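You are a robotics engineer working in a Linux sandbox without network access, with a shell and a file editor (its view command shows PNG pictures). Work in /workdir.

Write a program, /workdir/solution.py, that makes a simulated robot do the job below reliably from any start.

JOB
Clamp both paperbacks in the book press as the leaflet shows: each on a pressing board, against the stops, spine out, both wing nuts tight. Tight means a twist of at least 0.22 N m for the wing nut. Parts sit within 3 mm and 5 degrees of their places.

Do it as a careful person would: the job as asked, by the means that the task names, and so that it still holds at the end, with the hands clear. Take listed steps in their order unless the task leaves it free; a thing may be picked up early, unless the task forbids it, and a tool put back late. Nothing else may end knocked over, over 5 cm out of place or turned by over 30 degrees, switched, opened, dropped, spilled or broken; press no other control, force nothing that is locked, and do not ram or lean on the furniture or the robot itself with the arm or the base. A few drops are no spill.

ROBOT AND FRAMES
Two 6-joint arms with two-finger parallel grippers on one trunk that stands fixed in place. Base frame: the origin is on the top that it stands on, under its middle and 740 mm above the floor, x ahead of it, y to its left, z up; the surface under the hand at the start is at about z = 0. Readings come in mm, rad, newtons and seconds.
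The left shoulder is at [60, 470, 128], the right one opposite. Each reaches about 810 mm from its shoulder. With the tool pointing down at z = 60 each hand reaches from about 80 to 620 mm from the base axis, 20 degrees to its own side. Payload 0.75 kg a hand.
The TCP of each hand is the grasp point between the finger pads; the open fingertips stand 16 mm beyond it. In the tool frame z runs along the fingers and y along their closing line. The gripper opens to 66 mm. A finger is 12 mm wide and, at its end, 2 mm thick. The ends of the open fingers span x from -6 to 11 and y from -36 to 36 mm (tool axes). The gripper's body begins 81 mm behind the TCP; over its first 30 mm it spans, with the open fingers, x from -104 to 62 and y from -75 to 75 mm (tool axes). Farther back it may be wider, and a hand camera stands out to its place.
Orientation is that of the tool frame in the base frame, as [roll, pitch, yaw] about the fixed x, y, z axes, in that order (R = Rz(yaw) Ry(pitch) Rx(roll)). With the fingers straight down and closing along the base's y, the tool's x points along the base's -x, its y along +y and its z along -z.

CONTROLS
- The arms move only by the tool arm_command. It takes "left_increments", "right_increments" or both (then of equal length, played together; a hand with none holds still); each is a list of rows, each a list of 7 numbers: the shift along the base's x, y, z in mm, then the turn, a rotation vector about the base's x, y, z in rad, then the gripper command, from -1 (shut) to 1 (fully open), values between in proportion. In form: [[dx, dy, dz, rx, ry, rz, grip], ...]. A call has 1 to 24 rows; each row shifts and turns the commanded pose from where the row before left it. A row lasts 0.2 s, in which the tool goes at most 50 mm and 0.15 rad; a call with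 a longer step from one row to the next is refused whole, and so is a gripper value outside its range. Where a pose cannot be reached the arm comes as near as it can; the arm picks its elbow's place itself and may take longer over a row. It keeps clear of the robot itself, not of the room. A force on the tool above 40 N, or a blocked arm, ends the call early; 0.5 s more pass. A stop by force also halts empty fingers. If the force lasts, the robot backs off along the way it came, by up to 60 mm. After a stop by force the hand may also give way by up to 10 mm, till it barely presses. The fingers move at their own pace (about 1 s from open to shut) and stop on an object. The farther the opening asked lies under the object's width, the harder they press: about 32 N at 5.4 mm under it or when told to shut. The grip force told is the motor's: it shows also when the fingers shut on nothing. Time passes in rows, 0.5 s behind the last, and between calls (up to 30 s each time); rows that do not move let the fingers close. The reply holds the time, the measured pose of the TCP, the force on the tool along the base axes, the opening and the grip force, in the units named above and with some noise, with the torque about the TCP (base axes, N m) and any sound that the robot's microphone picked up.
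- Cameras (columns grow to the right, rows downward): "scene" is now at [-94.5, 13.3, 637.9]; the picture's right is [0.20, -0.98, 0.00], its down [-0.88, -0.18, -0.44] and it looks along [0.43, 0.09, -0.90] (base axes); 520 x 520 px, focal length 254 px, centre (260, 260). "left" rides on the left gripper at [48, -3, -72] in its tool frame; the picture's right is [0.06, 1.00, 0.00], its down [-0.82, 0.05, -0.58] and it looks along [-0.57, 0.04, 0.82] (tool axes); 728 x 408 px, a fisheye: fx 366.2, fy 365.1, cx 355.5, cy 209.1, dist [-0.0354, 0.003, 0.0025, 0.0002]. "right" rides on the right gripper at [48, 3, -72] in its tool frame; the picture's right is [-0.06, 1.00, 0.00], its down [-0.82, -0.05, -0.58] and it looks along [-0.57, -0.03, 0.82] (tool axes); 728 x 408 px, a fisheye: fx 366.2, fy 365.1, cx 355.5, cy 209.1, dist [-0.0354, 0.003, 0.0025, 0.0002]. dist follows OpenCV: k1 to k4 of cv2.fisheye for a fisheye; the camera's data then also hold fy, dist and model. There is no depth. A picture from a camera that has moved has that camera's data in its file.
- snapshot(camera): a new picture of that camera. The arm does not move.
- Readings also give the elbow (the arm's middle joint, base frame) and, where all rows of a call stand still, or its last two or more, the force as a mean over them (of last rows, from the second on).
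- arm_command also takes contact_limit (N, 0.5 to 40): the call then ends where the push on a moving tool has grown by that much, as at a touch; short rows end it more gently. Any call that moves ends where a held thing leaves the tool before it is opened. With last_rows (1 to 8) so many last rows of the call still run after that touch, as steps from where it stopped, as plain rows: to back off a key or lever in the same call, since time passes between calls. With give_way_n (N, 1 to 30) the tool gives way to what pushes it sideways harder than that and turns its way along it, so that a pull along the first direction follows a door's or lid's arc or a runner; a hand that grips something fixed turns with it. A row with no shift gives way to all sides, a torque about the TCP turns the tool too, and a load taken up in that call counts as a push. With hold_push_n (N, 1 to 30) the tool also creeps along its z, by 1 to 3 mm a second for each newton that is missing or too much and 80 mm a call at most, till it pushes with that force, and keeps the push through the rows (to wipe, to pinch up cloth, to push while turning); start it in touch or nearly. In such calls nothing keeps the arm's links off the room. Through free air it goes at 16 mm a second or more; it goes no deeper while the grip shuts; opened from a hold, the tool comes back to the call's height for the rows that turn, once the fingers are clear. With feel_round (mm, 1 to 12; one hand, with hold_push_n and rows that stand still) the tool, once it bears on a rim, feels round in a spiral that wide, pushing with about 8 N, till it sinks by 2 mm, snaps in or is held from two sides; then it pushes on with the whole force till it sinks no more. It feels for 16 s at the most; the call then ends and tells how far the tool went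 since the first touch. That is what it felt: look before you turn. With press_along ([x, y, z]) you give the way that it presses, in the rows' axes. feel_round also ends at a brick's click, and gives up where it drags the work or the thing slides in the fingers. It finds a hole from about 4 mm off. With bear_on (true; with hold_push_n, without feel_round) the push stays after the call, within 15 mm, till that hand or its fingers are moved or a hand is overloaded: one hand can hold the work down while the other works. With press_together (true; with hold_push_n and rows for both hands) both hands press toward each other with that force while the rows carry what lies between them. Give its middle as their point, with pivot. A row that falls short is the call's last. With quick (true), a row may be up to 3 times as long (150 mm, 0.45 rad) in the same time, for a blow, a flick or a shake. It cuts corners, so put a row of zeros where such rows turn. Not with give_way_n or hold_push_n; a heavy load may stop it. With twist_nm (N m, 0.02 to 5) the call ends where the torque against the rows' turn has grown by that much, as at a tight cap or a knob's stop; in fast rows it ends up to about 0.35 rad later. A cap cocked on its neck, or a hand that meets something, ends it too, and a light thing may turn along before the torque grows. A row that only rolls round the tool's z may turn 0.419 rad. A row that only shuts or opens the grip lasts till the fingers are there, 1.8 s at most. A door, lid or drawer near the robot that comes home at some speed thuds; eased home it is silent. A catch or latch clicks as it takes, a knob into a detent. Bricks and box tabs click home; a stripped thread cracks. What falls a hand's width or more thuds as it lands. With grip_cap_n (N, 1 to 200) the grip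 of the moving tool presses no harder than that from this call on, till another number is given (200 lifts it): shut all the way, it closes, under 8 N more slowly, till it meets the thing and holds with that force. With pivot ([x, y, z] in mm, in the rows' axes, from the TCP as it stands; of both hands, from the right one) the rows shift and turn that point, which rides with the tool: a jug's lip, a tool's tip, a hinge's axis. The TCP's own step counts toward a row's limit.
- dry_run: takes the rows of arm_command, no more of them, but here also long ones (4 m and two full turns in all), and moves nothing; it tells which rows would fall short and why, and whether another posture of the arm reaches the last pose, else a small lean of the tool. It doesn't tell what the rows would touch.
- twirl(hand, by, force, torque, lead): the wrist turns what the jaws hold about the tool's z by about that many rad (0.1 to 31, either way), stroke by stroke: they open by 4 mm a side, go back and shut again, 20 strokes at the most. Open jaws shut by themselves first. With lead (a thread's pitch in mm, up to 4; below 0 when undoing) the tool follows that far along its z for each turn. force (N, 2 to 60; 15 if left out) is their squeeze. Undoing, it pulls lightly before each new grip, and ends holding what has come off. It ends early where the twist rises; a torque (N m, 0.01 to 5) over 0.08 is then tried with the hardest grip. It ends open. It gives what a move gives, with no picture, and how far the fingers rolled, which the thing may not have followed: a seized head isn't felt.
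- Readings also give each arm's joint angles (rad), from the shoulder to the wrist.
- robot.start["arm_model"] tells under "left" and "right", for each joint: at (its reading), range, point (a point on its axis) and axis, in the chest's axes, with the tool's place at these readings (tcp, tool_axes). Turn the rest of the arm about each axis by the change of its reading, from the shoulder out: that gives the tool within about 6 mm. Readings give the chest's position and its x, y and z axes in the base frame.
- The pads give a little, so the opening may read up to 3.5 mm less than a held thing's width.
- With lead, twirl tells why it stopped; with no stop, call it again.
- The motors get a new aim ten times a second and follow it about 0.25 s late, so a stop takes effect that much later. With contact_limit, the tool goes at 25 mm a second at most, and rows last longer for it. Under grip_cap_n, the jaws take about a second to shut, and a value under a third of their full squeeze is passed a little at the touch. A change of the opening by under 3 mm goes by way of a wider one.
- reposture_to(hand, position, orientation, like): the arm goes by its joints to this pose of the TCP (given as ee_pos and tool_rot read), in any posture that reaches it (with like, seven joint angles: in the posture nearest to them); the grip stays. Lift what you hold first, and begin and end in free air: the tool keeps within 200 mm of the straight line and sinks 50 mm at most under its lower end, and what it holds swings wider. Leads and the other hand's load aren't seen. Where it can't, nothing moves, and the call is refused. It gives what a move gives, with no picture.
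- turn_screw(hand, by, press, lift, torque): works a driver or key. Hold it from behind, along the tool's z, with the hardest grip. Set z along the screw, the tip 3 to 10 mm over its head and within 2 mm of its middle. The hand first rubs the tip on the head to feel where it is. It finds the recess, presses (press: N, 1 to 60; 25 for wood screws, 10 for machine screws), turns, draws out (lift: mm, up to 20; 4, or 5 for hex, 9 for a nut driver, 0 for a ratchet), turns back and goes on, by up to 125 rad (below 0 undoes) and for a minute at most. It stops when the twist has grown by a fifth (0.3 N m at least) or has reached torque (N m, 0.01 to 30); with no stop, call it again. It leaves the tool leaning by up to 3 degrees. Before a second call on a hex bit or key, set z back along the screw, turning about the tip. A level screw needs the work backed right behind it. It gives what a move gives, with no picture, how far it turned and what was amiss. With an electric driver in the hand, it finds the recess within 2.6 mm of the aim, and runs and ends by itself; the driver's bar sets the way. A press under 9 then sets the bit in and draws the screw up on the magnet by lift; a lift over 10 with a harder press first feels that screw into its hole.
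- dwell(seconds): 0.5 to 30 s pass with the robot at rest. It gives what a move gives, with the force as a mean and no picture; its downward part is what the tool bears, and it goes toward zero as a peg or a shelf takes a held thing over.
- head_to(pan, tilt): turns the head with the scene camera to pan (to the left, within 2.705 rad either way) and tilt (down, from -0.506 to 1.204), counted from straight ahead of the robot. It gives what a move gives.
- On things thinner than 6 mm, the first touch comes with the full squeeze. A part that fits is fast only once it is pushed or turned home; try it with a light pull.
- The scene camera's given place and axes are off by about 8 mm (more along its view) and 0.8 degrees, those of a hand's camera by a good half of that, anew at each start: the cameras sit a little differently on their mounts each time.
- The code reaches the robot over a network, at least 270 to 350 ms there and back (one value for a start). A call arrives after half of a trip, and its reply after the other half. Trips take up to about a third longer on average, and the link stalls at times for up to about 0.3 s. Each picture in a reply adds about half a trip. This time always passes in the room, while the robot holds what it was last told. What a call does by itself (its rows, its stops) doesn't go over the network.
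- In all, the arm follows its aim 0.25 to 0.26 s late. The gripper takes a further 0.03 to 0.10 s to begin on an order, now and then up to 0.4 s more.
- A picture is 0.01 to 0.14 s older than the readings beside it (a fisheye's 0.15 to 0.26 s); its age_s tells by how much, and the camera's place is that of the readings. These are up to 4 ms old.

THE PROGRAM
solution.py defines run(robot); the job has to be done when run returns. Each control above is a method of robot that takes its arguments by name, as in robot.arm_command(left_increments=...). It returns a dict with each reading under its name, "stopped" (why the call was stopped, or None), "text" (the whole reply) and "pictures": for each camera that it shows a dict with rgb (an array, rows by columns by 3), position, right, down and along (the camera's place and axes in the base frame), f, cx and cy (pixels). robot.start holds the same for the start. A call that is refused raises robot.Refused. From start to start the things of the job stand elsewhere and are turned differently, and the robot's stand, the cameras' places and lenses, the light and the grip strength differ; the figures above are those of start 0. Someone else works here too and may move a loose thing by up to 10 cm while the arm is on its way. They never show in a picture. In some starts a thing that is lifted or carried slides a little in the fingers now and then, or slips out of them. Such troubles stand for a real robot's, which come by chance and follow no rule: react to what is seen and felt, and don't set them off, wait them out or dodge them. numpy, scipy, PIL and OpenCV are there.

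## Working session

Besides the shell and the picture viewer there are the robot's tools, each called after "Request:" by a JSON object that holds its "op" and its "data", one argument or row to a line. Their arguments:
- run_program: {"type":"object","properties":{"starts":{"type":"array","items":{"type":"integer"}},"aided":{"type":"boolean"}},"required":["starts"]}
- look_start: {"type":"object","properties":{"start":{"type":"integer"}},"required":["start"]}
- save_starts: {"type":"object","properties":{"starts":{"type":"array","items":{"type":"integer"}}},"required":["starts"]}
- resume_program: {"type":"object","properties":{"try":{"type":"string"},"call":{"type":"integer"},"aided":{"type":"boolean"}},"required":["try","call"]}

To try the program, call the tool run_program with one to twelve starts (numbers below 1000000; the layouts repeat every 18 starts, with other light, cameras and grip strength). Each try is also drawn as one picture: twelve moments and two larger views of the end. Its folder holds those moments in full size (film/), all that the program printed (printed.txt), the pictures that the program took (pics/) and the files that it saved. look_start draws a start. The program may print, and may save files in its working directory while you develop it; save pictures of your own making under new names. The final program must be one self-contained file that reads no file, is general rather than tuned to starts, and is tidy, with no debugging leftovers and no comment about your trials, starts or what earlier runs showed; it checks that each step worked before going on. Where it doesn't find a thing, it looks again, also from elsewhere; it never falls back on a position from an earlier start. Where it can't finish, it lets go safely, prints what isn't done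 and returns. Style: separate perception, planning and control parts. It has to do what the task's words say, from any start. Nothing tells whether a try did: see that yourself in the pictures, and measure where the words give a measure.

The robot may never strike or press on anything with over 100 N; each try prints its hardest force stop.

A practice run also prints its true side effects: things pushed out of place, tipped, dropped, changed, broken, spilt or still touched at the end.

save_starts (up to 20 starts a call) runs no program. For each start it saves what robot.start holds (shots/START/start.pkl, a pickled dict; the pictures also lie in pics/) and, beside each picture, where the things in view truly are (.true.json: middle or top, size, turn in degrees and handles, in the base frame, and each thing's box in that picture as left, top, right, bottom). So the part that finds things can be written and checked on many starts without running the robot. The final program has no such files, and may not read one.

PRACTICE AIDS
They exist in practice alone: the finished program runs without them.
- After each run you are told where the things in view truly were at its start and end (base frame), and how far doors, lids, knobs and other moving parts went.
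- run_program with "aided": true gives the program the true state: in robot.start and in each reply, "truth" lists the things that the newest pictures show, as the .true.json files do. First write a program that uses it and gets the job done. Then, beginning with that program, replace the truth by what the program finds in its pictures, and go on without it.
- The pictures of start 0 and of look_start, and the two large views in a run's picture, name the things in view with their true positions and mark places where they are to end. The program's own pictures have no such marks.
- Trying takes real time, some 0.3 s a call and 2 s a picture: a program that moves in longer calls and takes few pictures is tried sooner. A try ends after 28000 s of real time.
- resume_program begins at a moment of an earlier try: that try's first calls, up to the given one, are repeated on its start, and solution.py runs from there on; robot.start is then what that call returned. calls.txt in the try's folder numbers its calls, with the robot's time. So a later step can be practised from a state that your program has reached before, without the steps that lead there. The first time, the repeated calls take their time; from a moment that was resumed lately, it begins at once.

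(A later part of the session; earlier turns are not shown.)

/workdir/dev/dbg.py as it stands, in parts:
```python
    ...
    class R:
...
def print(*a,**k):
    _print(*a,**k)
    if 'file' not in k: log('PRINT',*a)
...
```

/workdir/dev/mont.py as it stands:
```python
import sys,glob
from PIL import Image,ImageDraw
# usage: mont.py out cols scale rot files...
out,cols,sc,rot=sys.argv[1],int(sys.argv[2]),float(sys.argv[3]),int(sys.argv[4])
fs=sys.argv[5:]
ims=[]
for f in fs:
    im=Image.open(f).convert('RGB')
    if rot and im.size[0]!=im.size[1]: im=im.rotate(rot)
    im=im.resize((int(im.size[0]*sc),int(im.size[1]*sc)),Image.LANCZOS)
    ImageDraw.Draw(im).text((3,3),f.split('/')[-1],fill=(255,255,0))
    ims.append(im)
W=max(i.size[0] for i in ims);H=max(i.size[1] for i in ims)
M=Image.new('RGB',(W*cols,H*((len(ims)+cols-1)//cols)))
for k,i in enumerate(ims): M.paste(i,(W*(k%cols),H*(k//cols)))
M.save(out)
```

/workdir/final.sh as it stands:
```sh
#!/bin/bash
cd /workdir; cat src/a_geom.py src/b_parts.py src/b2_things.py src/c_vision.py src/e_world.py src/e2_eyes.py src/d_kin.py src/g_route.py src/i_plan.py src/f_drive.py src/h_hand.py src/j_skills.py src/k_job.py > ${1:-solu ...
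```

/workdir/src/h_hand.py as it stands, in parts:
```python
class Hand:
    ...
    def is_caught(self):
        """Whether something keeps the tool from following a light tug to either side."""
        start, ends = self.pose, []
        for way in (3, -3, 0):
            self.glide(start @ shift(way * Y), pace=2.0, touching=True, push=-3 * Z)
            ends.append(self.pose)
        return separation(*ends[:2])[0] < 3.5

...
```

```bash
cd /workdir; for s in 161 125 97 94 100; do echo == $s; grep -E "PROBE|CAUGHT|in press wing|INSPECT" runs/050_start$s/log.txt | cut -c1-75 | grep -vE " 1[4-8][0-9]\.[0-9 ] .* .* .*\] $" | head -24; done; echo; grep -E "see .* green" runs/050_start142/log.txt | head -10 | cut -c1-220; echo; grep -E "PLAN|EXAMINE|wing nut (OK|FAIL)" runs/050_start161/log.txt | head -22 | cut -c1-190;  grep -E "PLAN|EXAMINE|PRINT" runs/050_start94/log.txt | head -16 | cut -c1-170
```

```text
== 161
[174] PROBE [-89.9  -0.1 128.6  -0.3  -0.2 -15. ]
[177] CAUGHT True 1.8
[178]    in press wing nut [-90.2   0.5 129.5   0.5   0.2 -15.3] 
[182] INSPECT wing nut True [-89.9   1.  128.1   0.6   0.3 -15.6]
== 125
[ 56]    in press wing nut [-89.9  -0.5 128.8   0.3  -0.2 -14.7] 
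[ 60] INSPECT wing nut True [-89.5   0.4 127.9   0.9  -0.8 -15.2]
[ 82] PROBE [ 90.1  -0.4 128.3   0.2   0.3 150.5]
[ 85] CAUGHT True 1.7
[ 86]    in press wing nut [ 90.5   0.7 128.   -0.7  -2.9 151. ] 
[ 90] INSPECT wing nut True [ 90.2   0.2 127.6   0.2  -0.9 151.2]
== 97
[ 57]    in press wing nut [ -90.1   -0.3  128.5   -1.2    2.4 -150.1] 
[ 61] INSPECT wing nut True [ -89.7    0.3  128.2    0.     0.4 -150.4]
[ 83] PROBE [  90.5   -0.2  130.4    0.     0.2 -165.1]
[ 86] CAUGHT True 1.1
[ 87]    in press wing nut [  90.     0.1  128.    -0.6    3.1 -165.5] 
[ 91] INSPECT wing nut True [  90.2    0.5  127.3   -0.1    1.2 -165.8]
== 94
[ 55]    in press wing nut [ 90.    1.3 128.9  -0.4  -0.    0. ] 
[ 59] INSPECT wing nut True [ 89.7  -0.2 128.   -0.2   0.5  -0.4]
[228] PROBE [-90.9   3.1 134.8   0.6   0.3  -0.1]
[231] CAUGHT True 3.0
[232]    in press wing nut [-92.7   4.2 134.8  -2.9   0.3   0.3] 
[236] PROBE [-89.5  -0.2 130.4   0.2  -0.2   0.3]
[239] CAUGHT True 0.5
[240]    in press wing nut [-89.3  -0.3 130.1  -0.6  -0.8   0.3] 
[244] INSPECT wing nut True [-89.5  -0.5 127.6  -0.4   0.7  -0.1]
== 100
[ 58]    in press wing nut [-89.7   0.1 129.9  -0.2  -0.5 164.7] 
[ 62] INSPECT wing nut True [-89.4   0.6 127.7  -1.8  -1.4 164. ]
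[ 92] PROBE [ 90.5  -0.2 128.5   0.4  -0.1 149.8]
[ 95] CAUGHT True 1.5
[ 96]    in press wing nut [ 90.3   0.7 128.1   0.5  -2.1 150.3] 
[100] INSPECT wing nut True [ 90.3   1.1 127.5  -0.3  -3.3 150.2]

[ 76]  see right green paperback OK (51 0.96 0.72) chi 6 d [10.8 -7.8  1.6  0.1  0.5 -0.5] at [411.8 -77.6  64.6] yaw -179.9 up [  0.1 -57.3   0.5] 
[ 78]  see right green paperback OK (52 0.92 0.70) chi 5 d [ 0.9  1.9 -0.4  0.  -0.2  0.9] at [411.7 -77.7  63.7] yaw -179.9 up [  0.1 -57.3   0.5] 
[ 80]  see right green paperback OK (53 0.94 0.65) chi 1 d [-0.7  0.4 -0.2  0.1 -0.1  0.2] at [412.  -77.7  63.5] yaw -179.8 up [  0.2 -57.3   0.6] 
[ 84]  see right green paperback OK (39 0.92 0.56) chi 0 d [-0.7  0.4  0.4  0.4  0.1 -0.5] at [409.7 -79.7  89.3] yaw -179.7 up [  0.3 -57.3   1.9] held [ 0.3 -1.8  0.2  0.2  0.2 -0.7]
[ 87]  see scene green paperback OK (48 1.00 0.69) chi 1 d [-2.3 -2.  -0.8  0.4 -0.1  0.1] at [280.1 147.7 184. ] yaw -101.2 up [34.3 -7.4 45.3] held [-2.  -3.2  0.3  0.4  0.2 -0.7]
[ 88]  see right green paperback OK (39 0.87 0.58) chi 2 d [ 1.7  1.3  0.1  0.1 -0.1 -0.1] at [280.3 146.6 183.6] yaw -101.2 up [34.3 -7.3 45.3] held [-0.5 -2.   0.5  0.5  0.1 -0.8]
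[ 90]  see right green paperback OK (39 0.92 0.55) chi 0 d [ 0.5 -0.   0.1  0.  -0.  -0. ] at [314.6 152.2 133.8] yaw -100.6 up [33.9 -6.5 45.8] held [-0.2 -2.   0.3  0.3  0.1 -0.8]
[ 95]  see right green paperback OK (39 0.85 0.60) chi 1 d [ 0.1  0.2 -0.  -0.1 -0.1  0. ] at [334.3 147.6 102.8] yaw -100.8 up [34.1 -6.2 45.6] held [-0.2 -1.9  0.3  0.3  0.1 -0.7]
[105]  see right green paperback OK (69 0.90 0.91) chi 2 d [-3.3  2.8 -0.3  0.7 -0.2 -0.2] at [321.4 153.3  68.7] yaw -101.0 up [-0.4  0.3 57.3] 
[110]  see left green paperback OK (115 0.94 0.83) chi 5 d [ 1.5 -0.9  1.9 -0.5  0.2  0.2] at [322.1 152.7  69. ] yaw -100.7 up [-0.2  0.1 57.3] 

[ 30] EXAMINE [ 370.6 -282.    13.6] [('wing ', [369, -281, 17], -89, '-0.01 1.00'), ('wing ', [485, -269, 15], 43, '-0.00 1.00')]
[ 30] PLAN wing nut places 0 0.1s ('right', 'grasp', [10], 'final', array([270. ,  31.5, 128. ,  -0. ,   0.1, -25.1]))
[ 33]  see right wing nut OK (148 0.94 0.73) chi 0 d [-0.7 -0.1  0.4  0.1 -0.  -0.1] at [ 368.5 -281.1   17.4] yaw -89.5 up [-0.5 -0.6 57.3] 
[ 35]  see right wing nut FAIL (153 0.00 -0.00) (154 0.27 0.08) chi 0 d [ 0.1 -0.1 -0.   0.   0.  -0. ] at [ 369.7 -281.    17.7] yaw -89.6 up [-0.8 -0.6 57.3] 
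[ 38]  see scene wing nut OK (159 0.97 0.45) chi 1 d [-3.4  0.3  2.8 -0.3  0.4 -0.3] at [ 482.2 -271.2   18.2] yaw 43.2 up [-0.7  1.3 57.3] 
[ 40]  see scene wing nut OK (160 0.99 0.46) chi 0 d [ 0.   0.  -0.5 -0.1  0.1  0. ] at [ 485.6 -272.1   18.4] yaw 43.1 up [-0.8  1.3 57.3] 
[ 42]  see scene wing nut OK (152 0.96 0.22) chi 0 d [ 0.1 -0.2  0.1 -0.1 -0.2 -0. ] at [ 485.9 -272.3   18.5] yaw 43.0 up [-0.9  1.3 57.3] 
[ 45] EXAMINE [ 302.  -233.1   61.2] [('wing ', [330, -244, 17], -102, '-0.01 1.00'), ('wing ', [486, -272, 18], 43, '-0.00 1.00')]
[ 45] PLAN wing nut places 0 0.4s None
[ 48]  see scene wing nut OK (126 0.90 0.34) chi 3 d [ 2.5  0.3  0.6  0.1  0.2 -0.1] at [ 329.7 -246.5   17.6] yaw -102.5 up [-1.  -0.1 57.3] 
[ 48]  see scene wing nut OK (159 0.97 0.32) chi 0 d [-0.  -0.2  0.1 -0.2  0.2  0. ] at [ 485.8 -272.8   18.3] yaw 43.0 up [-0.9  1.4 57.3] 
[ 48] PLAN wing nut places 3544 5.1s None
[ 50]  see scene wing nut OK (126 0.86 0.36) chi 0 d [ 0.3  0.4 -0.4 -0.1  0.4  0.1] at [ 329.9 -246.8   17.5] yaw -102.4 up [-1.  -0.2 57.3] 
[ 50]  see scene wing nut OK (159 0.97 0.34) chi 0 d [-0.1 -0.2  0.1 -0.1  0.2  0. ] at [ 485.9 -272.9   18.4] yaw 43.0 up [-0.9  1.5 57.3] 
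[ 50] PLAN wing nut places 0 2.6s None
[ 52] EXAMINE [ 329.9 -246.8   17.5] [('wing ', [331, -246, 17], -102, '-0.02 1.00'), ('wing ', [486, -273, 18], 43, '-0.01 1.00')]
[ 59]  see scene wing nut OK (126 0.86 0.33) chi 2 d [ 1.6 -0.3 -0.2 -0.   0.2 -0.1] at [ 330.3 -247.    17.1] yaw -102.0 up [-1.3 -0.6 57.3] 
[ 59]  see scene wing nut OK (159 0.97 0.33) chi 0 d [-0.  -0.1  0.  -0.1  0.2  0. ] at [ 486.  -273.1   18.3] yaw 43.0 up [-0.9  1.6 57.3] 
[ 59] PLAN wing nut places 0 0.4s None
[ 61]  see scene wing nut OK (126 0.86 0.36) chi 0 d [ 0.2  0.2 -0.4  0.   0.3  0.1] at [ 330.4 -247.2   16.9] yaw -101.9 up [-1.3 -0.8 57.3] 
[ 61]  see scene wing nut OK (159 0.97 0.32) chi 0 d [-0.  -0.2  0.  -0.1  0.2  0. ] at [ 486.1 -273.1   18.4] yaw 43.0 up [-0.9  1.7 57.3] 
[ 61] PLAN wing nut places 3549 5.3s None
[ 30] EXAMINE [ 341.1 -220.2   17.2] [('wing ', [341, -223, 20], -119, '-0.01 1.00')]
[ 30] PLAN wing nut places 0 0.1s ('right', 'grasp', [3], 'final', array([151. , 139.4, 127.9,  -0.1,  -0.1, 176.5]))
[ 59] PRINT nut True
[ 71] EXAMINE [183.8 167.4  53.5] [('wing ', [150, 141, 139], 176, '-0.01 1.00'), ('wing ', [238, -61, 22], 97, '-0.29 0.03')]
[ 71] PLAN wing nut places 0 0.1s ('left', 'grasp', [104], 'final', array([329.5, 129.9, 127.9,   0.2,  -0. , -33.5]))
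[ 80] EXAMINE [182.4 162.6  48.1] [('wing ', [150, 141, 139], 176, '-0.01 1.00')]
[ 83] EXAMINE [182.4 162.6  48.1] [('wing ', [150, 141, 139], 176, '-0.01 1.00'), ('wing ', [-42, 180, 38], 99, '0.01 -0.43')]
[ 83] PLAN wing nut places 0 0.1s ('left', 'grasp', [15], 'final', array([329.5, 130. , 127.9,   0.2,  -0. , -33.5]))
[ 93] EXAMINE [182.  162.2  48.3] [('wing ', [150, 141, 139], 176, '-0.01 1.00'), ('wing ', [185, 90, 111], -102, '-0.75 -0.49')]
[ 93] PLAN wing nut places 0 0.3s None
[ 96] PLAN wing nut places 3386 5.0s ('right', 'grasp', [25], 'via', array([100. , -90. ,  12.7,  66.1, 114.5,  70.2]))
[113] EXAMINE [239.6 136.2  66.2] [('wing ', [150, 142, 139], 176, '-0.01 1.00'), ('wing ', [581, -127, 64], 135, '0.26 -0.01')]
[119] EXAMINE [ 580.7 -127.3   63.7] [('wing ', [150, 142, 139], 176, '-0.01 1.00'), ('wing ', [622, -206, 10], -3, '0.02 1.00')]
[119] PLAN wing nut places 0 0.1s None
[123] PLAN wing nut places 3384 4.9s ('right', 'grasp', [27], 'via', array([190.,   0.,   0.,   0.,   0.,  30.]))
[139] EXAMINE [191.4 165.9  59.8] [('wing ', [150, 142, 138], 176, '-0.01 1.00'), ('wing ', [202, 24, 59], 91, '-0.29 0.05')]
```

```bash
cd /workdir && ls runs/050_start161 | grep -E "ov_00[34]|pkl" | tr '\n' ' '; grep -n "def rack_shape" -A22 src/b_parts.py; python dev/mont.py /tmp/m.png 2 0.8 0 $(ls runs/050_start161/ov_00[345]*right.jpg | head -4)
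```

```text
ov_0033_right.jpg ov_0035_right.jpg ov_0038_scene.jpg ov_0040_scene.jpg ov_0042_scene.jpg ov_0048_scene.jpg step1.pkl step2.pkl 162:def rack_shape():
163-    """The parts holder: a plate with ribs on either side of each book, and two rails."""
164-    shape = Shape("wood")
165-    shape.prism([(-120, -140), (120, -140), (120, 140), (-120, 140)], 0, 8)
166-    shape.solid((-120, -140, 0), (120, 140, 5))
167-    for (colour, (x, y)), side in itertools.product(RACK_SLOTS.items(), (-1, 1)):
168-        middle = x + side * (BOOK_THICK[colour] / 2 + 4)
169-        shape.block((middle - 2.5, y - 60, 8), (middle + 2.5, y + 60, 30), tinted=False, foot=False)
170-    for side in (-1, 1):
171-        shape.block((side * 45.5, -127, 8), (side * 54.5, -49, 22), tinted=False, foot=False)
172-    return shape
173-
174-
175-def leaflet_shape():
176-    """A sheet that leans back on its stand and faces -y."""
177-    shape = Shape()
178-    for low in range(0, 265, 38):
179-        shape.solid((-210, low / 2 - 100, low), (210, 96, low + 38))
180-    return shape
181-
182-
183-def leaflet_marks(across, up):
184-    """Points on the leaflet that lie so far from the middle of each of its nine drawings."""
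```

View /tmp/m.png

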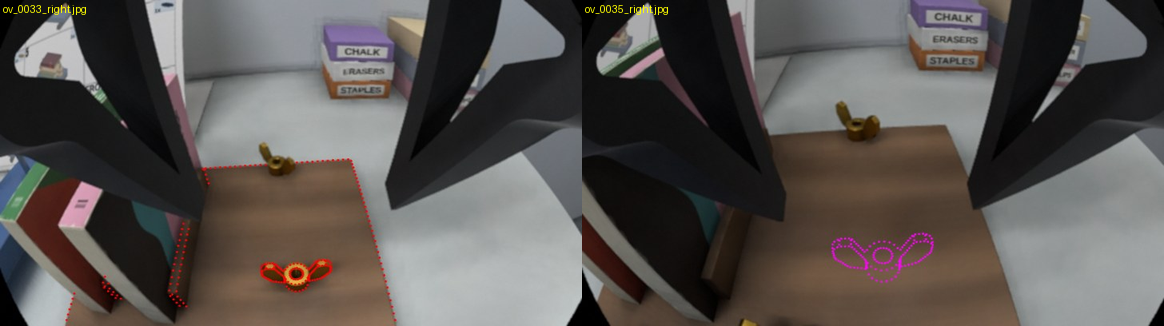

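```bash
cd /workdir && sed -i 's/return separation(\*ends\[:2\])\[0\] < 3.5/return separation(*ends[:2])[0] < 2.3/' src/h_hand.py && grep -n "< 2.3" src/h_hand.py && ./final.sh && wc -l solution.py && grep -nE "open\(|pickle|import " solution.py; awk 'length>140' solution.py | wc -l; python -m pyflakes solution.py 2>&1 | head; rm -rf /tmp/src_051; cp -r src /tmp/src_051
```

```text
80:        return separation(*ends[:2])[0] < 2.3
2712 solution.py
1:import collections
2:import contextlib
3:import functools
4:import itertools
6:import cv2
7:import numpy as np
8:from scipy.spatial.transform import Rotation
0
python3.13: No module named pyflakes
```

Request:
{"op": "run_program", "data": {
  "starts": [162,163,164,165,166,167,168,169,170,171]
}}

```text
start 162: the program ran to its end; ended at 1669 s after 791 calls; force stops 0; side effects: none; picture: runs/051_start162/film.png
truly, at the start (base frame, mm): press base middle [178.0, 136.0, 67.0], turned -178.0 degrees; pressing board middle [237.0, 388.0, 27.0], turned -94.0 degrees; green paperback middle [348.0, -121.0, 61.0], turned -93.0 degrees; pressing board middle [355.0, 379.0, 27.0], turned -94.0 degrees; pink paperback middle [345.0, -176.0, 61.0], turned -93.0 degrees; press platen middle [201.0, -199.0, 43.0], turned -93.0 degrees; wing nut middle [300.0, -273.0, 20.0], turned 11.0 degrees; wing nut middle [396.0, -305.0, 20.0], turned -133.0 degrees; press parts holder middle [289.0, -204.0, 15.0], turned -93.0 degrees; book press leaflet middle [556.0, -6.0, 133.0], turned -93.0 degrees; board rest middle [296.0, 384.0, 11.0], turned -94.0 degrees; chalk packet middle [630.0, -385.0, 70.0], turned -93.0 degrees
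truly, at the end (base frame, mm): press base middle [178.0, 136.0, 67.0], turned -178.0 degrees; pressing board middle [177.0, 135.0, 83.0], turned -178.0 degrees; green paperback middle [179.0, 142.0, 69.0], turned 179.0 degrees; pressing board middle [177.0, 135.0, 54.0], turned 3.0 degrees; pink paperback middle [176.0, 141.0, 96.0], turned 179.0 degrees; press platen middle [179.0, 136.0, 126.0], turned -178.0 degrees; wing nut middle [88.0, 132.0, 133.0], turned 59.0 degrees; wing nut middle [268.0, 140.0, 133.0], turned 107.0 degrees; board rest middle [296.0, 384.0, 11.0], turned -94.0 degrees; book pocket packet middle [610.0, -505.0, 85.0], turned -88.0 degrees; drawing pin packet middle [630.0, 525.0, 70.0], turned -91.0 degrees; press parts holder middle [289.0, -204.0, 15.0], turned -93.0 degrees; price tag packet middle [610.0, 645.0, 85.0], turned -86.0 degrees; carbon paper packet middle [610.0, -505.0, 51.0], turned -91.0 degrees; paper clip packet middle [630.0, 525.0, 42.0], turned -86.0 degrees; index card packet middle [610.0, 645.0, 51.0], turned -93.0 degrees
Both paperbacks are clamped.

start 163: the program ran to its end; ended at 1505 s after 712 calls; force stops 0; side effects: none; picture: runs/051_start163/film.png
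truly, at the start (base frame, mm): press base middle [214.0, 77.0, 67.0], turned -13.0 degrees; pressing board middle [273.0, 468.0, 27.0], turned -107.0 degrees; green paperback middle [410.0, -85.0, 61.0], turned -90.0 degrees; pressing board middle [386.0, 434.0, 27.0], turned -107.0 degrees; pink paperback middle [410.0, -140.0, 61.0], turned -90.0 degrees; press platen middle [267.0, -170.0, 43.0], turned -90.0 degrees; wing nut middle [372.0, -249.0, 20.0], turned 60.0 degrees; wing nut middle [459.0, -239.0, 20.0], turned -152.0 degrees; press parts holder middle [355.0, -170.0, 15.0], turned -90.0 degrees; book press leaflet middle [622.0, 133.0, 133.0], turned -91.0 degrees
truly, at the end (base frame, mm): press base middle [214.0, 77.0, 67.0], turned -13.0 degrees; pressing board middle [215.0, 77.0, 54.0], turned -13.0 degrees; green paperback middle [213.0, 71.0, 69.0], turned 155.0 degrees; pressing board middle [215.0, 76.0, 83.0], turned -13.0 degrees; pink paperback middle [212.0, 71.0, 96.0], turned 158.0 degrees; press platen middle [215.0, 77.0, 126.0], turned -13.0 degrees; wing nut middle [126.0, 97.0, 133.0], turned -27.0 degrees; wing nut middle [302.0, 57.0, 133.0], turned 87.0 degrees; board rest middle [329.0, 451.0, 11.0], turned -107.0 degrees
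Both paperbacks are clamped.

start 164: the program ran to its end; ended at 3648 s after 1852 calls; force stops 0; side effects: none; picture: runs/051_start164/film.png
truly, at the start (base frame, mm): press base middle [314.0, 143.0, 67.0], turned 16.0 degrees; pressing board middle [314.0, 445.0, 27.0], turned -90.0 degrees; green paperback middle [408.0, -69.0, 61.0], turned -90.0 degrees; pressing board middle [432.0, 445.0, 27.0], turned -90.0 degrees; pink paperback middle [409.0, -124.0, 61.0], turned -90.0 degrees; press platen middle [176.0, -183.0, 26.0], turned 97.0 degrees; wing nut middle [393.0, -184.0, 20.0], turned 78.0 degrees; wing nut middle [488.0, -192.0, 20.0], turned -136.0 degrees; press parts holder middle [354.0, -155.0, 15.0], turned -89.0 degrees; book press leaflet middle [619.0, 100.0, 133.0], turned -91.0 degrees; board rest middle [373.0, 445.0, 11.0], turned -90.0 degrees; chalk packet middle [680.0, -335.0, 70.0], turned -93.0 degrees; eraser packet middle [680.0, -335.0, 42.0], turned -88.0 degrees
truly, at the end (base frame, mm): press base middle [313.0, 146.0, 67.0], turned 16.0 degrees; pressing board middle [313.0, 146.0, 54.0], turned -164.0 degrees; green paperback middle [315.0, 140.0, 69.0], turned -172.0 degrees; pressing board middle [313.0, 146.0, 83.0], turned 16.0 degrees; pink paperback middle [316.0, 141.0, 96.0], turned -166.0 degrees; press platen middle [315.0, 146.0, 126.0], turned -164.0 degrees; wing nut middle [227.0, 121.0, 132.0], turned -137.0 degrees; wing nut middle [400.0, 171.0, 133.0], turned 71.0 degrees; board rest middle [373.0, 445.0, 11.0], turned -90.0 degrees
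Trouble: the wing nut doesn't run down.
Trouble: the wing nut doesn't run down.
Trouble: a wing nut doesn't get tight.
Both paperbacks are clamped.

start 165: the program ran to its end; ended at 2036 s after 876 calls; force stops 0; side effects: none; picture: runs/051_start165/film.png
truly, at the start (base frame, mm): press base middle [295.0, 63.0, 67.0], turned -177.0 degrees; pressing board middle [296.0, 401.0, 27.0], turned -102.0 degrees; green paperback middle [400.0, -92.0, 61.0], turned -93.0 degrees; pressing board middle [411.0, 378.0, 27.0], turned -102.0 degrees; pink paperback middle [398.0, -147.0, 61.0], turned -93.0 degrees; press platen middle [253.0, -170.0, 43.0], turned -93.0 degrees; wing nut middle [339.0, -272.0, 20.0], turned 91.0 degrees; wing nut middle [571.0, -229.0, 12.0], turned -12.0 degrees; press parts holder middle [341.0, -174.0, 15.0], turned -93.0 degrees; book press leaflet middle [612.0, 102.0, 133.0], turned -91.0 degrees; board rest middle [353.0, 389.0, 11.0], turned -102.0 degrees; chalk packet middle [680.0, -335.0, 70.0], turned -93.0 degrees; book pocket packet middle [660.0, -455.0, 85.0], turned -88.0 degrees; eraser packet middle [680.0, -335.0, 42.0], turned -88.0 degrees; carbon paper packet middle [660.0, -455.0, 51.0], turned -91.0 degrees; staple packet middle [680.0, -335.0, 14.0], turned -91.0 degrees
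truly, at the end (base frame, mm): press base middle [295.0, 63.0, 67.0], turned -177.0 degrees; pressing board middle [296.0, 63.0, 83.0], turned 3.0 degrees; green paperback middle [297.0, 68.0, 69.0], turned -177.0 degrees; pressing board middle [295.0, 63.0, 54.0], turned 3.0 degrees; pink paperback middle [297.0, 68.0, 96.0], turned -168.0 degrees; press platen middle [296.0, 62.0, 126.0], turned 3.0 degrees; wing nut middle [205.0, 58.0, 133.0], turned 103.0 degrees; wing nut middle [385.0, 68.0, 133.0], turned 29.0 degrees; board rest middle [353.0, 389.0, 11.0], turned -102.0 degrees
Trouble: no hand can bring the wing nut to its place.
Both paperbacks are clamped.

start 166: the program ran to its end; ended at 1881 s after 858 calls; force stops 0; side effects: none; picture: runs/051_start166/film.png
truly, at the start (base frame, mm): press base middle [237.0, 135.0, 67.0], turned 177.0 degrees; pressing board middle [288.0, 472.0, 27.0], turned -108.0 degrees; green paperback middle [409.0, -79.0, 61.0], turned -91.0 degrees; pressing board middle [400.0, 436.0, 27.0], turned -108.0 degrees; pink paperback middle [408.0, -134.0, 61.0], turned -91.0 degrees; press platen middle [265.0, -162.0, 43.0], turned -91.0 degrees; wing nut middle [340.0, -220.0, 20.0], turned 61.0 degrees; wing nut middle [620.0, -202.0, 12.0], turned 177.0 degrees; press parts holder middle [353.0, -163.0, 15.0], turned -91.0 degrees; book press leaflet middle [615.0, 144.0, 133.0], turned -90.0 degrees; board rest middle [344.0, 454.0, 11.0], turned -108.0 degrees
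truly, at the end (base frame, mm): press base middle [235.0, 138.0, 67.0], turned 176.0 degrees; pressing board middle [235.0, 139.0, 83.0], turned -5.0 degrees; green paperback middle [236.0, 144.0, 69.0], turned 156.0 degrees; pressing board middle [235.0, 138.0, 54.0], turned -4.0 degrees; pink paperback middle [238.0, 144.0, 96.0], turned 174.0 degrees; press platen middle [235.0, 139.0, 126.0], turned 175.0 degrees; wing nut middle [146.0, 145.0, 133.0], turned 13.0 degrees; wing nut middle [325.0, 131.0, 133.0], turned -116.0 degrees; board rest middle [344.0, 454.0, 11.0], turned -108.0 degrees
Trouble: the board swings in the fingers.
Both paperbacks are clamped.

start 167: the program ran to its end; ended at 1695 s after 782 calls; force stops 0; side effects: none; picture: runs/051_start167/film.png
truly, at the start (base frame, mm): press base middle [365.0, 19.0, 67.0], turned -169.0 degrees; pressing board middle [268.0, 424.0, 27.0], turned -116.0 degrees; green paperback middle [410.0, -135.0, 61.0], turned -90.0 degrees; pressing board middle [373.0, 372.0, 27.0], turned -116.0 degrees; pink paperback middle [410.0, -190.0, 61.0], turned -90.0 degrees; press platen middle [267.0, -220.0, 43.0], turned -90.0 degrees; wing nut middle [370.0, -323.0, 20.0], turned 33.0 degrees; wing nut middle [547.0, -304.0, 12.0], turned -75.0 degrees; book press leaflet middle [614.0, 57.0, 133.0], turned -90.0 degrees; press parts holder middle [355.0, -220.0, 15.0], turned -90.0 degrees; board rest middle [320.0, 398.0, 11.0], turned -116.0 degrees
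truly, at the end (base frame, mm): press base middle [365.0, 19.0, 67.0], turned -170.0 degrees; pressing board middle [366.0, 18.0, 83.0], turned 11.0 degrees; green paperback middle [363.0, 24.0, 69.0], turned -77.0 degrees; pressing board middle [364.0, 19.0, 54.0], turned -170.0 degrees; pink paperback middle [363.0, 25.0, 96.0], turned -58.0 degrees; press platen middle [366.0, 20.0, 126.0], turned -169.0 degrees; wing nut middle [277.0, 3.0, 133.0], turned -111.0 degrees; wing nut middle [454.0, 35.0, 133.0], turned -174.0 degrees; board rest middle [320.0, 398.0, 11.0], turned -116.0 degrees; press parts holder middle [355.0, -220.0, 15.0], turned -90.0 degrees
Both paperbacks are clamped.

start 168: the program ran to its end; ended at 1680 s after 777 calls; force stops 0; side effects: none; picture: runs/051_start168/film.png
truly, at the start (base frame, mm): press base middle [236.0, 24.0, 67.0], turned -110.0 degrees; pressing board middle [252.0, 336.0, 27.0], turned -91.0 degrees; green paperback middle [409.0, -184.0, 61.0], turned -90.0 degrees; pressing board middle [370.0, 334.0, 27.0], turned -91.0 degrees; pink paperback middle [408.0, -239.0, 61.0], turned -90.0 degrees; press platen middle [265.0, -269.0, 43.0], turned -90.0 degrees; wing nut middle [368.0, -329.0, 20.0], turned -90.0 degrees; wing nut middle [431.0, -313.0, 20.0], turned 0.0 degrees; press parts holder middle [353.0, -269.0, 15.0], turned -90.0 degrees; board rest middle [311.0, 335.0, 11.0], turned -91.0 degrees; price tag packet middle [660.0, 595.0, 85.0], turned -86.0 degrees; drawing pin packet middle [680.0, 475.0, 70.0], turned -91.0 degrees; paper clip packet middle [680.0, 475.0, 42.0], turned -86.0 degrees; index card packet middle [660.0, 595.0, 51.0], turned -93.0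 degrees; rubber band packet middle [680.0, 475.0, 14.0], turned -93.0 degrees; envelope packet middle [660.0, 595.0, 17.0], turned -88.0 degrees
truly, at the end (base frame, mm): press base middle [236.0, 24.0, 67.0], turned -110.0 degrees; pressing board middle [236.0, 24.0, 83.0], turned 69.0 degrees; green paperback middle [230.0, 25.0, 69.0], turned -100.0 degrees; pressing board middle [236.0, 24.0, 54.0], turned -110.0 degrees; pink paperback middle [231.0, 28.0, 96.0], turned -106.0 degrees; press platen middle [237.0, 24.0, 126.0], turned 69.0 degrees; wing nut middle [267.0, 108.0, 133.0], turned -56.0 degrees; wing nut middle [205.0, -60.0, 132.0], turned 5.0 degrees; board rest middle [311.0, 335.0, 11.0], turned -91.0 degrees; press parts holder middle [353.0, -269.0, 15.0], turned -90.0 degrees; price tag packet middle [660.0, 595.0, 85.0], turned -86.0 degrees; book pocket packet middle [660.0, -555.0, 85.0], turned -88.0 degrees
Both paperbacks are clamped.

start 169: the program ran to its end; ended at 1509 s after 740 calls; force stops 0; side effects: none; picture: runs/051_start169/film.png
truly, at the start (base frame, mm): press base middle [238.0, 77.0, 67.0], turned -21.0 degrees; pressing board middle [277.0, 488.0, 27.0], turned -127.0 degrees; green paperback middle [410.0, -85.0, 61.0], turned -90.0 degrees; pressing board middle [371.0, 416.0, 27.0], turned -127.0 degrees; pink paperback middle [410.0, -140.0, 61.0], turned -90.0 degrees; press platen middle [267.0, -170.0, 43.0], turned -90.0 degrees; wing nut middle [373.0, -268.0, 20.0], turned 86.0 degrees; wing nut middle [418.0, -261.0, 20.0], turned -51.0 degrees; book press leaflet middle [601.0, 180.0, 133.0], turned -89.0 degrees; press parts holder middle [355.0, -170.0, 15.0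], turned -90.0 degrees
truly, at the end (base frame, mm): press base middle [238.0, 76.0, 67.0], turned -21.0 degrees; pressing board middle [238.0, 75.0, 83.0], turned -21.0 degrees; green paperback middle [235.0, 71.0, 69.0], turned 129.0 degrees; pressing board middle [238.0, 75.0, 54.0], turned 159.0 degrees; pink paperback middle [237.0, 70.0, 96.0], turned 139.0 degrees; press platen middle [239.0, 75.0, 126.0], turned -21.0 degrees; wing nut middle [322.0, 43.0, 133.0], turned 148.0 degrees; wing nut middle [154.0, 109.0, 133.0], turned -30.0 degrees; board rest middle [324.0, 452.0, 11.0], turned -127.0 degrees
Both paperbacks are clamped.

start 170: the program ran to its end; ended at 1728 s after 827 calls; force stops 0; side effects: none; picture: runs/051_start170/film.png
truly, at the start (base frame, mm): press base middle [352.0, 106.0, 67.0], turned 136.0 degrees; pressing board middle [260.0, 453.0, 27.0], turned -101.0 degrees; green paperback middle [410.0, -85.0, 61.0], turned -90.0 degrees; pressing board middle [376.0, 429.0, 27.0], turned -101.0 degrees; pink paperback middle [410.0, -140.0, 61.0], turned -90.0 degrees; press platen middle [267.0, -170.0, 43.0], turned -90.0 degrees; wing nut middle [356.0, -257.0, 20.0], turned 19.0 degrees; wing nut middle [474.0, -252.0, 20.0], turned -36.0 degrees; press parts holder middle [355.0, -170.0, 15.0], turned -90.0 degrees; book press leaflet middle [627.0, 114.0, 133.0], turned -91.0 degrees; chalk packet middle [680.0, -335.0, 70.0], turned -93.0 degrees; eraser packet middle [680.0, -335.0, 42.0], turned -88.0 degrees; book pocket packet middle [660.0, -455.0, 85.0], turned -88.0 degrees; staple packet middle [680.0, -335.0, 14.0], turned -91.0 degrees; board rest middle [318.0, 441.0, 11.0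], turned -101.0 degrees; carbon paper packet middle [660.0, -455.0, 51.0], turned -91.0 degrees
truly, at the end (base frame, mm): press base middle [352.0, 106.0, 67.0], turned 136.0 degrees; pressing board middle [351.0, 106.0, 83.0], turned -44.0 degrees; green paperback middle [355.0, 111.0, 69.0], turned -55.0 degrees; pressing board middle [352.0, 105.0, 54.0], turned 136.0 degrees; pink paperback middle [356.0, 110.0, 96.0], turned -41.0 degrees; press platen middle [353.0, 107.0, 126.0], turned 136.0 degrees; wing nut middle [417.0, 44.0, 133.0], turned 75.0 degrees; wing nut middle [287.0, 168.0, 133.0], turned 148.0 degrees; board rest middle [318.0, 441.0, 11.0], turned -101.0 degrees
Both paperbacks are clamped.

start 171: the program ran to its end; ended at 2983 s after 1269 calls; force stops 0; side effects: none; picture: runs/051_start171/film.png
truly, at the start (base frame, mm): press base middle [327.0, 36.0, 67.0], turned -121.0 degrees; pressing board middle [220.0, 325.0, 27.0], turned -85.0 degrees; green paperback middle [410.0, -185.0, 61.0], turned -90.0 degrees; pressing board middle [338.0, 336.0, 27.0], turned -85.0 degrees; pink paperback middle [410.0, -240.0, 61.0], turned -90.0 degrees; press platen middle [173.0, -245.0, 26.0], turned -101.0 degrees; wing nut middle [387.0, -373.0, 20.0], turned 136.0 degrees; wing nut middle [495.0, -334.0, 20.0], turned -56.0 degrees; press parts holder middle [356.0, -270.0, 15.0], turned -90.0 degrees; book press leaflet middle [628.0, 92.0, 133.0], turned -90.0 degrees; board rest middle [279.0, 330.0, 11.0], turned -85.0 degrees; chalk packet middle [680.0, -435.0, 70.0], turned -93.0 degrees; book pocket packet middle [660.0, -555.0, 85.0], turned -88.0 degrees; eraser packet middle [680.0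, -435.0, 42.0], turned -88.0 degrees; carbon paper packet middle [660.0, -555.0, 51.0], turned -91.0 degrees; staple packet middle [680.0, -435.0, 14.0], turned -91.0 degrees
truly, at the end (base frame, mm): press base middle [329.0, 33.0, 67.0], turned -119.0 degrees; pressing board middle [329.0, 32.0, 83.0], turned 60.0 degrees; green paperback middle [324.0, 35.0, 69.0], turned 133.0 degrees; pressing board middle [329.0, 32.0, 55.0], turned -120.0 degrees; pink paperback middle [324.0, 35.0, 96.0], turned 122.0 degrees; press platen middle [329.0, 33.0, 126.0], turned -119.0 degrees; wing nut middle [285.0, -45.0, 135.0], turned 129.0 degrees; wing nut middle [370.0, 121.0, 129.0], turned 4.0 degrees; board rest middle [279.0, 330.0, 11.0], turned -85.0 degrees; press parts holder middle [356.0, -270.0, 15.0], turned -90.0 degrees; book pocket packet middle [660.0, -555.0, 85.0], turned -88.0 degrees
Trouble: the wing nut is out of sight.
Trouble: the wing nut isn't where it was put.
Trouble: the wing nut doesn't stay where it was.
Trouble: the wing nut isn't on its stud.
Trouble: the wing nut is out of sight.
Trouble: the wing nut is out of sight.
Trouble: the wing nut is out of sight.
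Trouble: the wing nut isn't where it was put.
Not done: tighten the wing nuts.
```

```bash
cd /workdir; ls runs/051_start164 runs/051_start164/film; ls runs/051_start164/pics | wc -l; python - <<'E'
import numpy as np
D={162:((178,136,-178),(179,142),(176,141)),163:((214,77,-13),(213,71),(212,71)),164:((313,146,16),(315,140),(316,141)),165:((295,63,-177),(297,68),(297,68)),166:((235,138,176),(236,144),(238,144)),167:((365,19,-170),(363,24),(363,25)),168:((236,24,-110),(230,25),(231,28)),169:((238,76,-21),(235,71),(237,70)),170:((352,106,136),(355,111),(356,110)),171:((329,33,-119),(324,35),(324,35))}
for s,(p,g,k) in D.items():
    a=np.radians(p[2]);R=np.array([[np.cos(a),-np.sin(a)],[np.sin(a),np.cos(a)]])
    print(s,[np.round(R.T@(np.array(b)-p[:2])-(0,-5.5),1).tolist() for b in (g,k)])
E
tail -25 runs/051_start164/calls.txt | cut -c1-200; ls runs/051_start171/pics | grep png | tr '\n' ' ' | tail -c 2600
```

```text
runs/051_start164:
calls.txt
film
film.png
pics
printed.txt
solution.py

runs/051_start164/film:
00_0s.png
01_86s.png
02_244s.png
03_430s.png
04_705s.png
05_965s.png
06_1446s.png
07_1930s.png
08_2373s.png
09_2770s.png
10_3254s.png
11_3648s.png
454
162 [[-1.2, -0.5], [1.8, 0.4]]
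163 [[0.4, -0.6], [-0.6, -0.8]]
164 [[0.3, -0.8], [1.5, -0.1]]
165 [[-2.3, 0.6], [-2.3, 0.6]]
166 [[-0.6, -0.6], [-2.6, -0.7]]
167 [[1.1, 0.2], [0.9, -0.8]]
168 [[1.1, -0.5], [-2.0, -0.6]]
169 [[-1.0, -0.2], [1.2, -0.5]]
170 [[1.3, -0.2], [-0.1, -0.2]]
171 [[0.7, 0.2], [0.7, 0.2]]
1828 3604.8 s arm_command
1829 3605.1 s snapshot
1830 3608.6 s arm_command
1831 3609.8 s arm_command
1832 3611.4 s arm_command
1833 3612.9 s arm_command
1834 3614.3 s arm_command
1835 3615.8 s arm_command
1836 3617.2 s arm_command
1837 3618.6 s arm_command
1838 3620.4 s arm_command
1839 3621.8 s reposture_to
1840 3627.0 s arm_command
1841 3627.2 s snapshot
1842 3630.6 s arm_command
1843 3632.2 s arm_command
1844 3633.6 s arm_command
1845 3635.0 s arm_command
1846 3636.4 s arm_command
1847 3637.8 s arm_command
1848 3639.2 s arm_command
1849 3640.7 s arm_command
1850 3642.5 s arm_command
1851 3643.5 s reposture_to
1852 3647.9 s arm_command
scene.png 180_left.png 183_left.png 186_left.png 188_left.png 195_left.png 197_left.png 199_left.png 201_left.png 204_left.png 206_left.png 210_left.png 216_right.png 218_right.png 221_right.png 227_right.png 230_scene.png 231_right.png 234_right.png 239_right.png 252_right.png 258_left.png 265_left.png 268_right.png 278_right.png 281_right.png 283_right.png 285_right.png 291_right.png 292_scene.png 295_right.png 298_right.png 300_right.png 302_right.png 309_right.png 311_right.png 315_right.png 319_right.png 324_right.png 326_right.png 328_right.png 334_right.png 339_right.png 342_right.png 348_right.png 352_right.png 355_right.png 366_right.png 374_right.png 381_right.png 388_right.png 395_right.png 402_right.png 412_right.png 414_right.png 416_right.png 422_right.png 425_right.png 430_right.png 437_right.png 444_right.png 451_right.png 455_right.png 458_left.png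 462_right.png 465_right.png 492_left.png 496_left.png 498_left.png 502_left.png 507_left.png 511_left.png 515_left.png 517_left.png 525_scene.png 528_left.png 532_left.png 534_left.png 538_left.png 562_left.png 566_left.png 568_left.png 573_right.png 581_scene.png 583_left.png 586_scene.png 588_scene.png 591_left.png 593_left.png 595_left.png 599_left.png 602_left.png 612_right.png 616_scene.png 618_scene.png 622_left.png 624_left.png 626_left.png 630_left.png 633_left.png 641_right.png 645_scene.png 647_scene.png 651_left.png 653_left.png 655_left.png 659_left.png 662_left.png 671_left.png 675_left.png 680_scene.png 683_left.png 686_left.png 689_right.png 691_right.png 694_scene.png 697_left.png 700_left.png 702_left.png 706_scene.png 709_left.png 712_scene.png 714_scene.png 718_left.png 720_left.png 722_left.png 726_left.png 729_left.png 739_right.png 743_left.png 747_left.png 751_scene.png 753_right.png 756_left.png 759_scene.png 761_right.png 764_scene.png 766_scene.png 769_left.png 771_left.png 773_left.png 777_left.png 779_left.png 787_right.png 794_scene.png 798_left.png 800_left.png 802_left.png 806_left.png 809_left.png 811_left.png 817_left.png 824_left.png 831_scene.png 834_left.png 836_left.png 839_left.png 842_left.png 846_left.png 848_left.png 852_left.png 858_left.png 862_left.png 864_left.png 869_left.png 873_left.png 875_left.png 879_left.png 886_left.png 892_left.png 898_left.png 902_left.png 905_left.png 909_left.png 913_left.png 915_left.png 919_left.png 923_left.png 925_left.png 933_scene.png 936_left.png 940_left.png 942_left.png 946_left.png 950_left.png 952_left.png 956_left.png 960_left.png 962_left.png 970_scene.png 973_left.png 977_left.png 979_left.png 983_left.png 
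```

View /workdir/runs/051_start171/film.png

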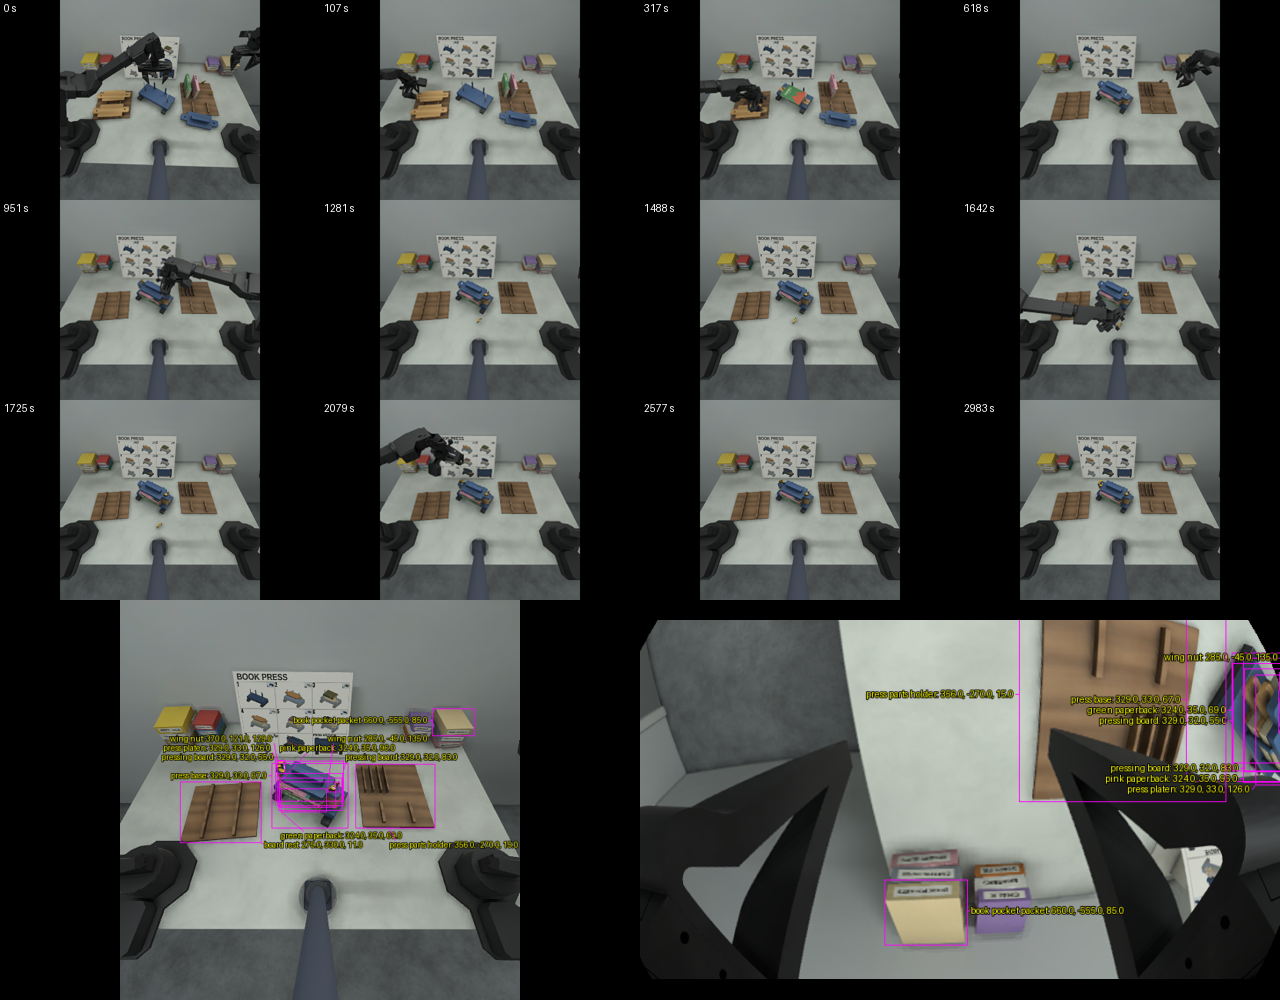

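```bash
cd /workdir && cmp solution.py runs/051_start162/solution.py && echo same && python3 -m py_compile solution.py && echo compiles && wc -l solution.py && grep -nE "open\(|pickle|np\.load|imread|imwrite|truth|\.save\(" solution.py | head; grep -niE "#.*(start [0-9]|trial|earlier run|debug|TODO)" solution.py | head; for s in 162 163 164 165 166 167 168 169 170 171; do echo "== $s"; tail -n 2 runs/051_start$s/printed.txt; done
```

```text
same
compiles
2712 solution.py
== 162
Both paperbacks are clamped.
== 163
Both paperbacks are clamped.
== 164
Trouble: a wing nut doesn't get tight.
Both paperbacks are clamped.
== 165
Trouble: no hand can bring the wing nut to its place.
Both paperbacks are clamped.
== 166
Trouble: the board swings in the fingers.
Both paperbacks are clamped.
== 167
Both paperbacks are clamped.
== 168
Both paperbacks are clamped.
== 169
Both paperbacks are clamped.
== 170
Both paperbacks are clamped.
== 171
Trouble: the wing nut isn't where it was put.
Not done: tighten the wing nuts.
```

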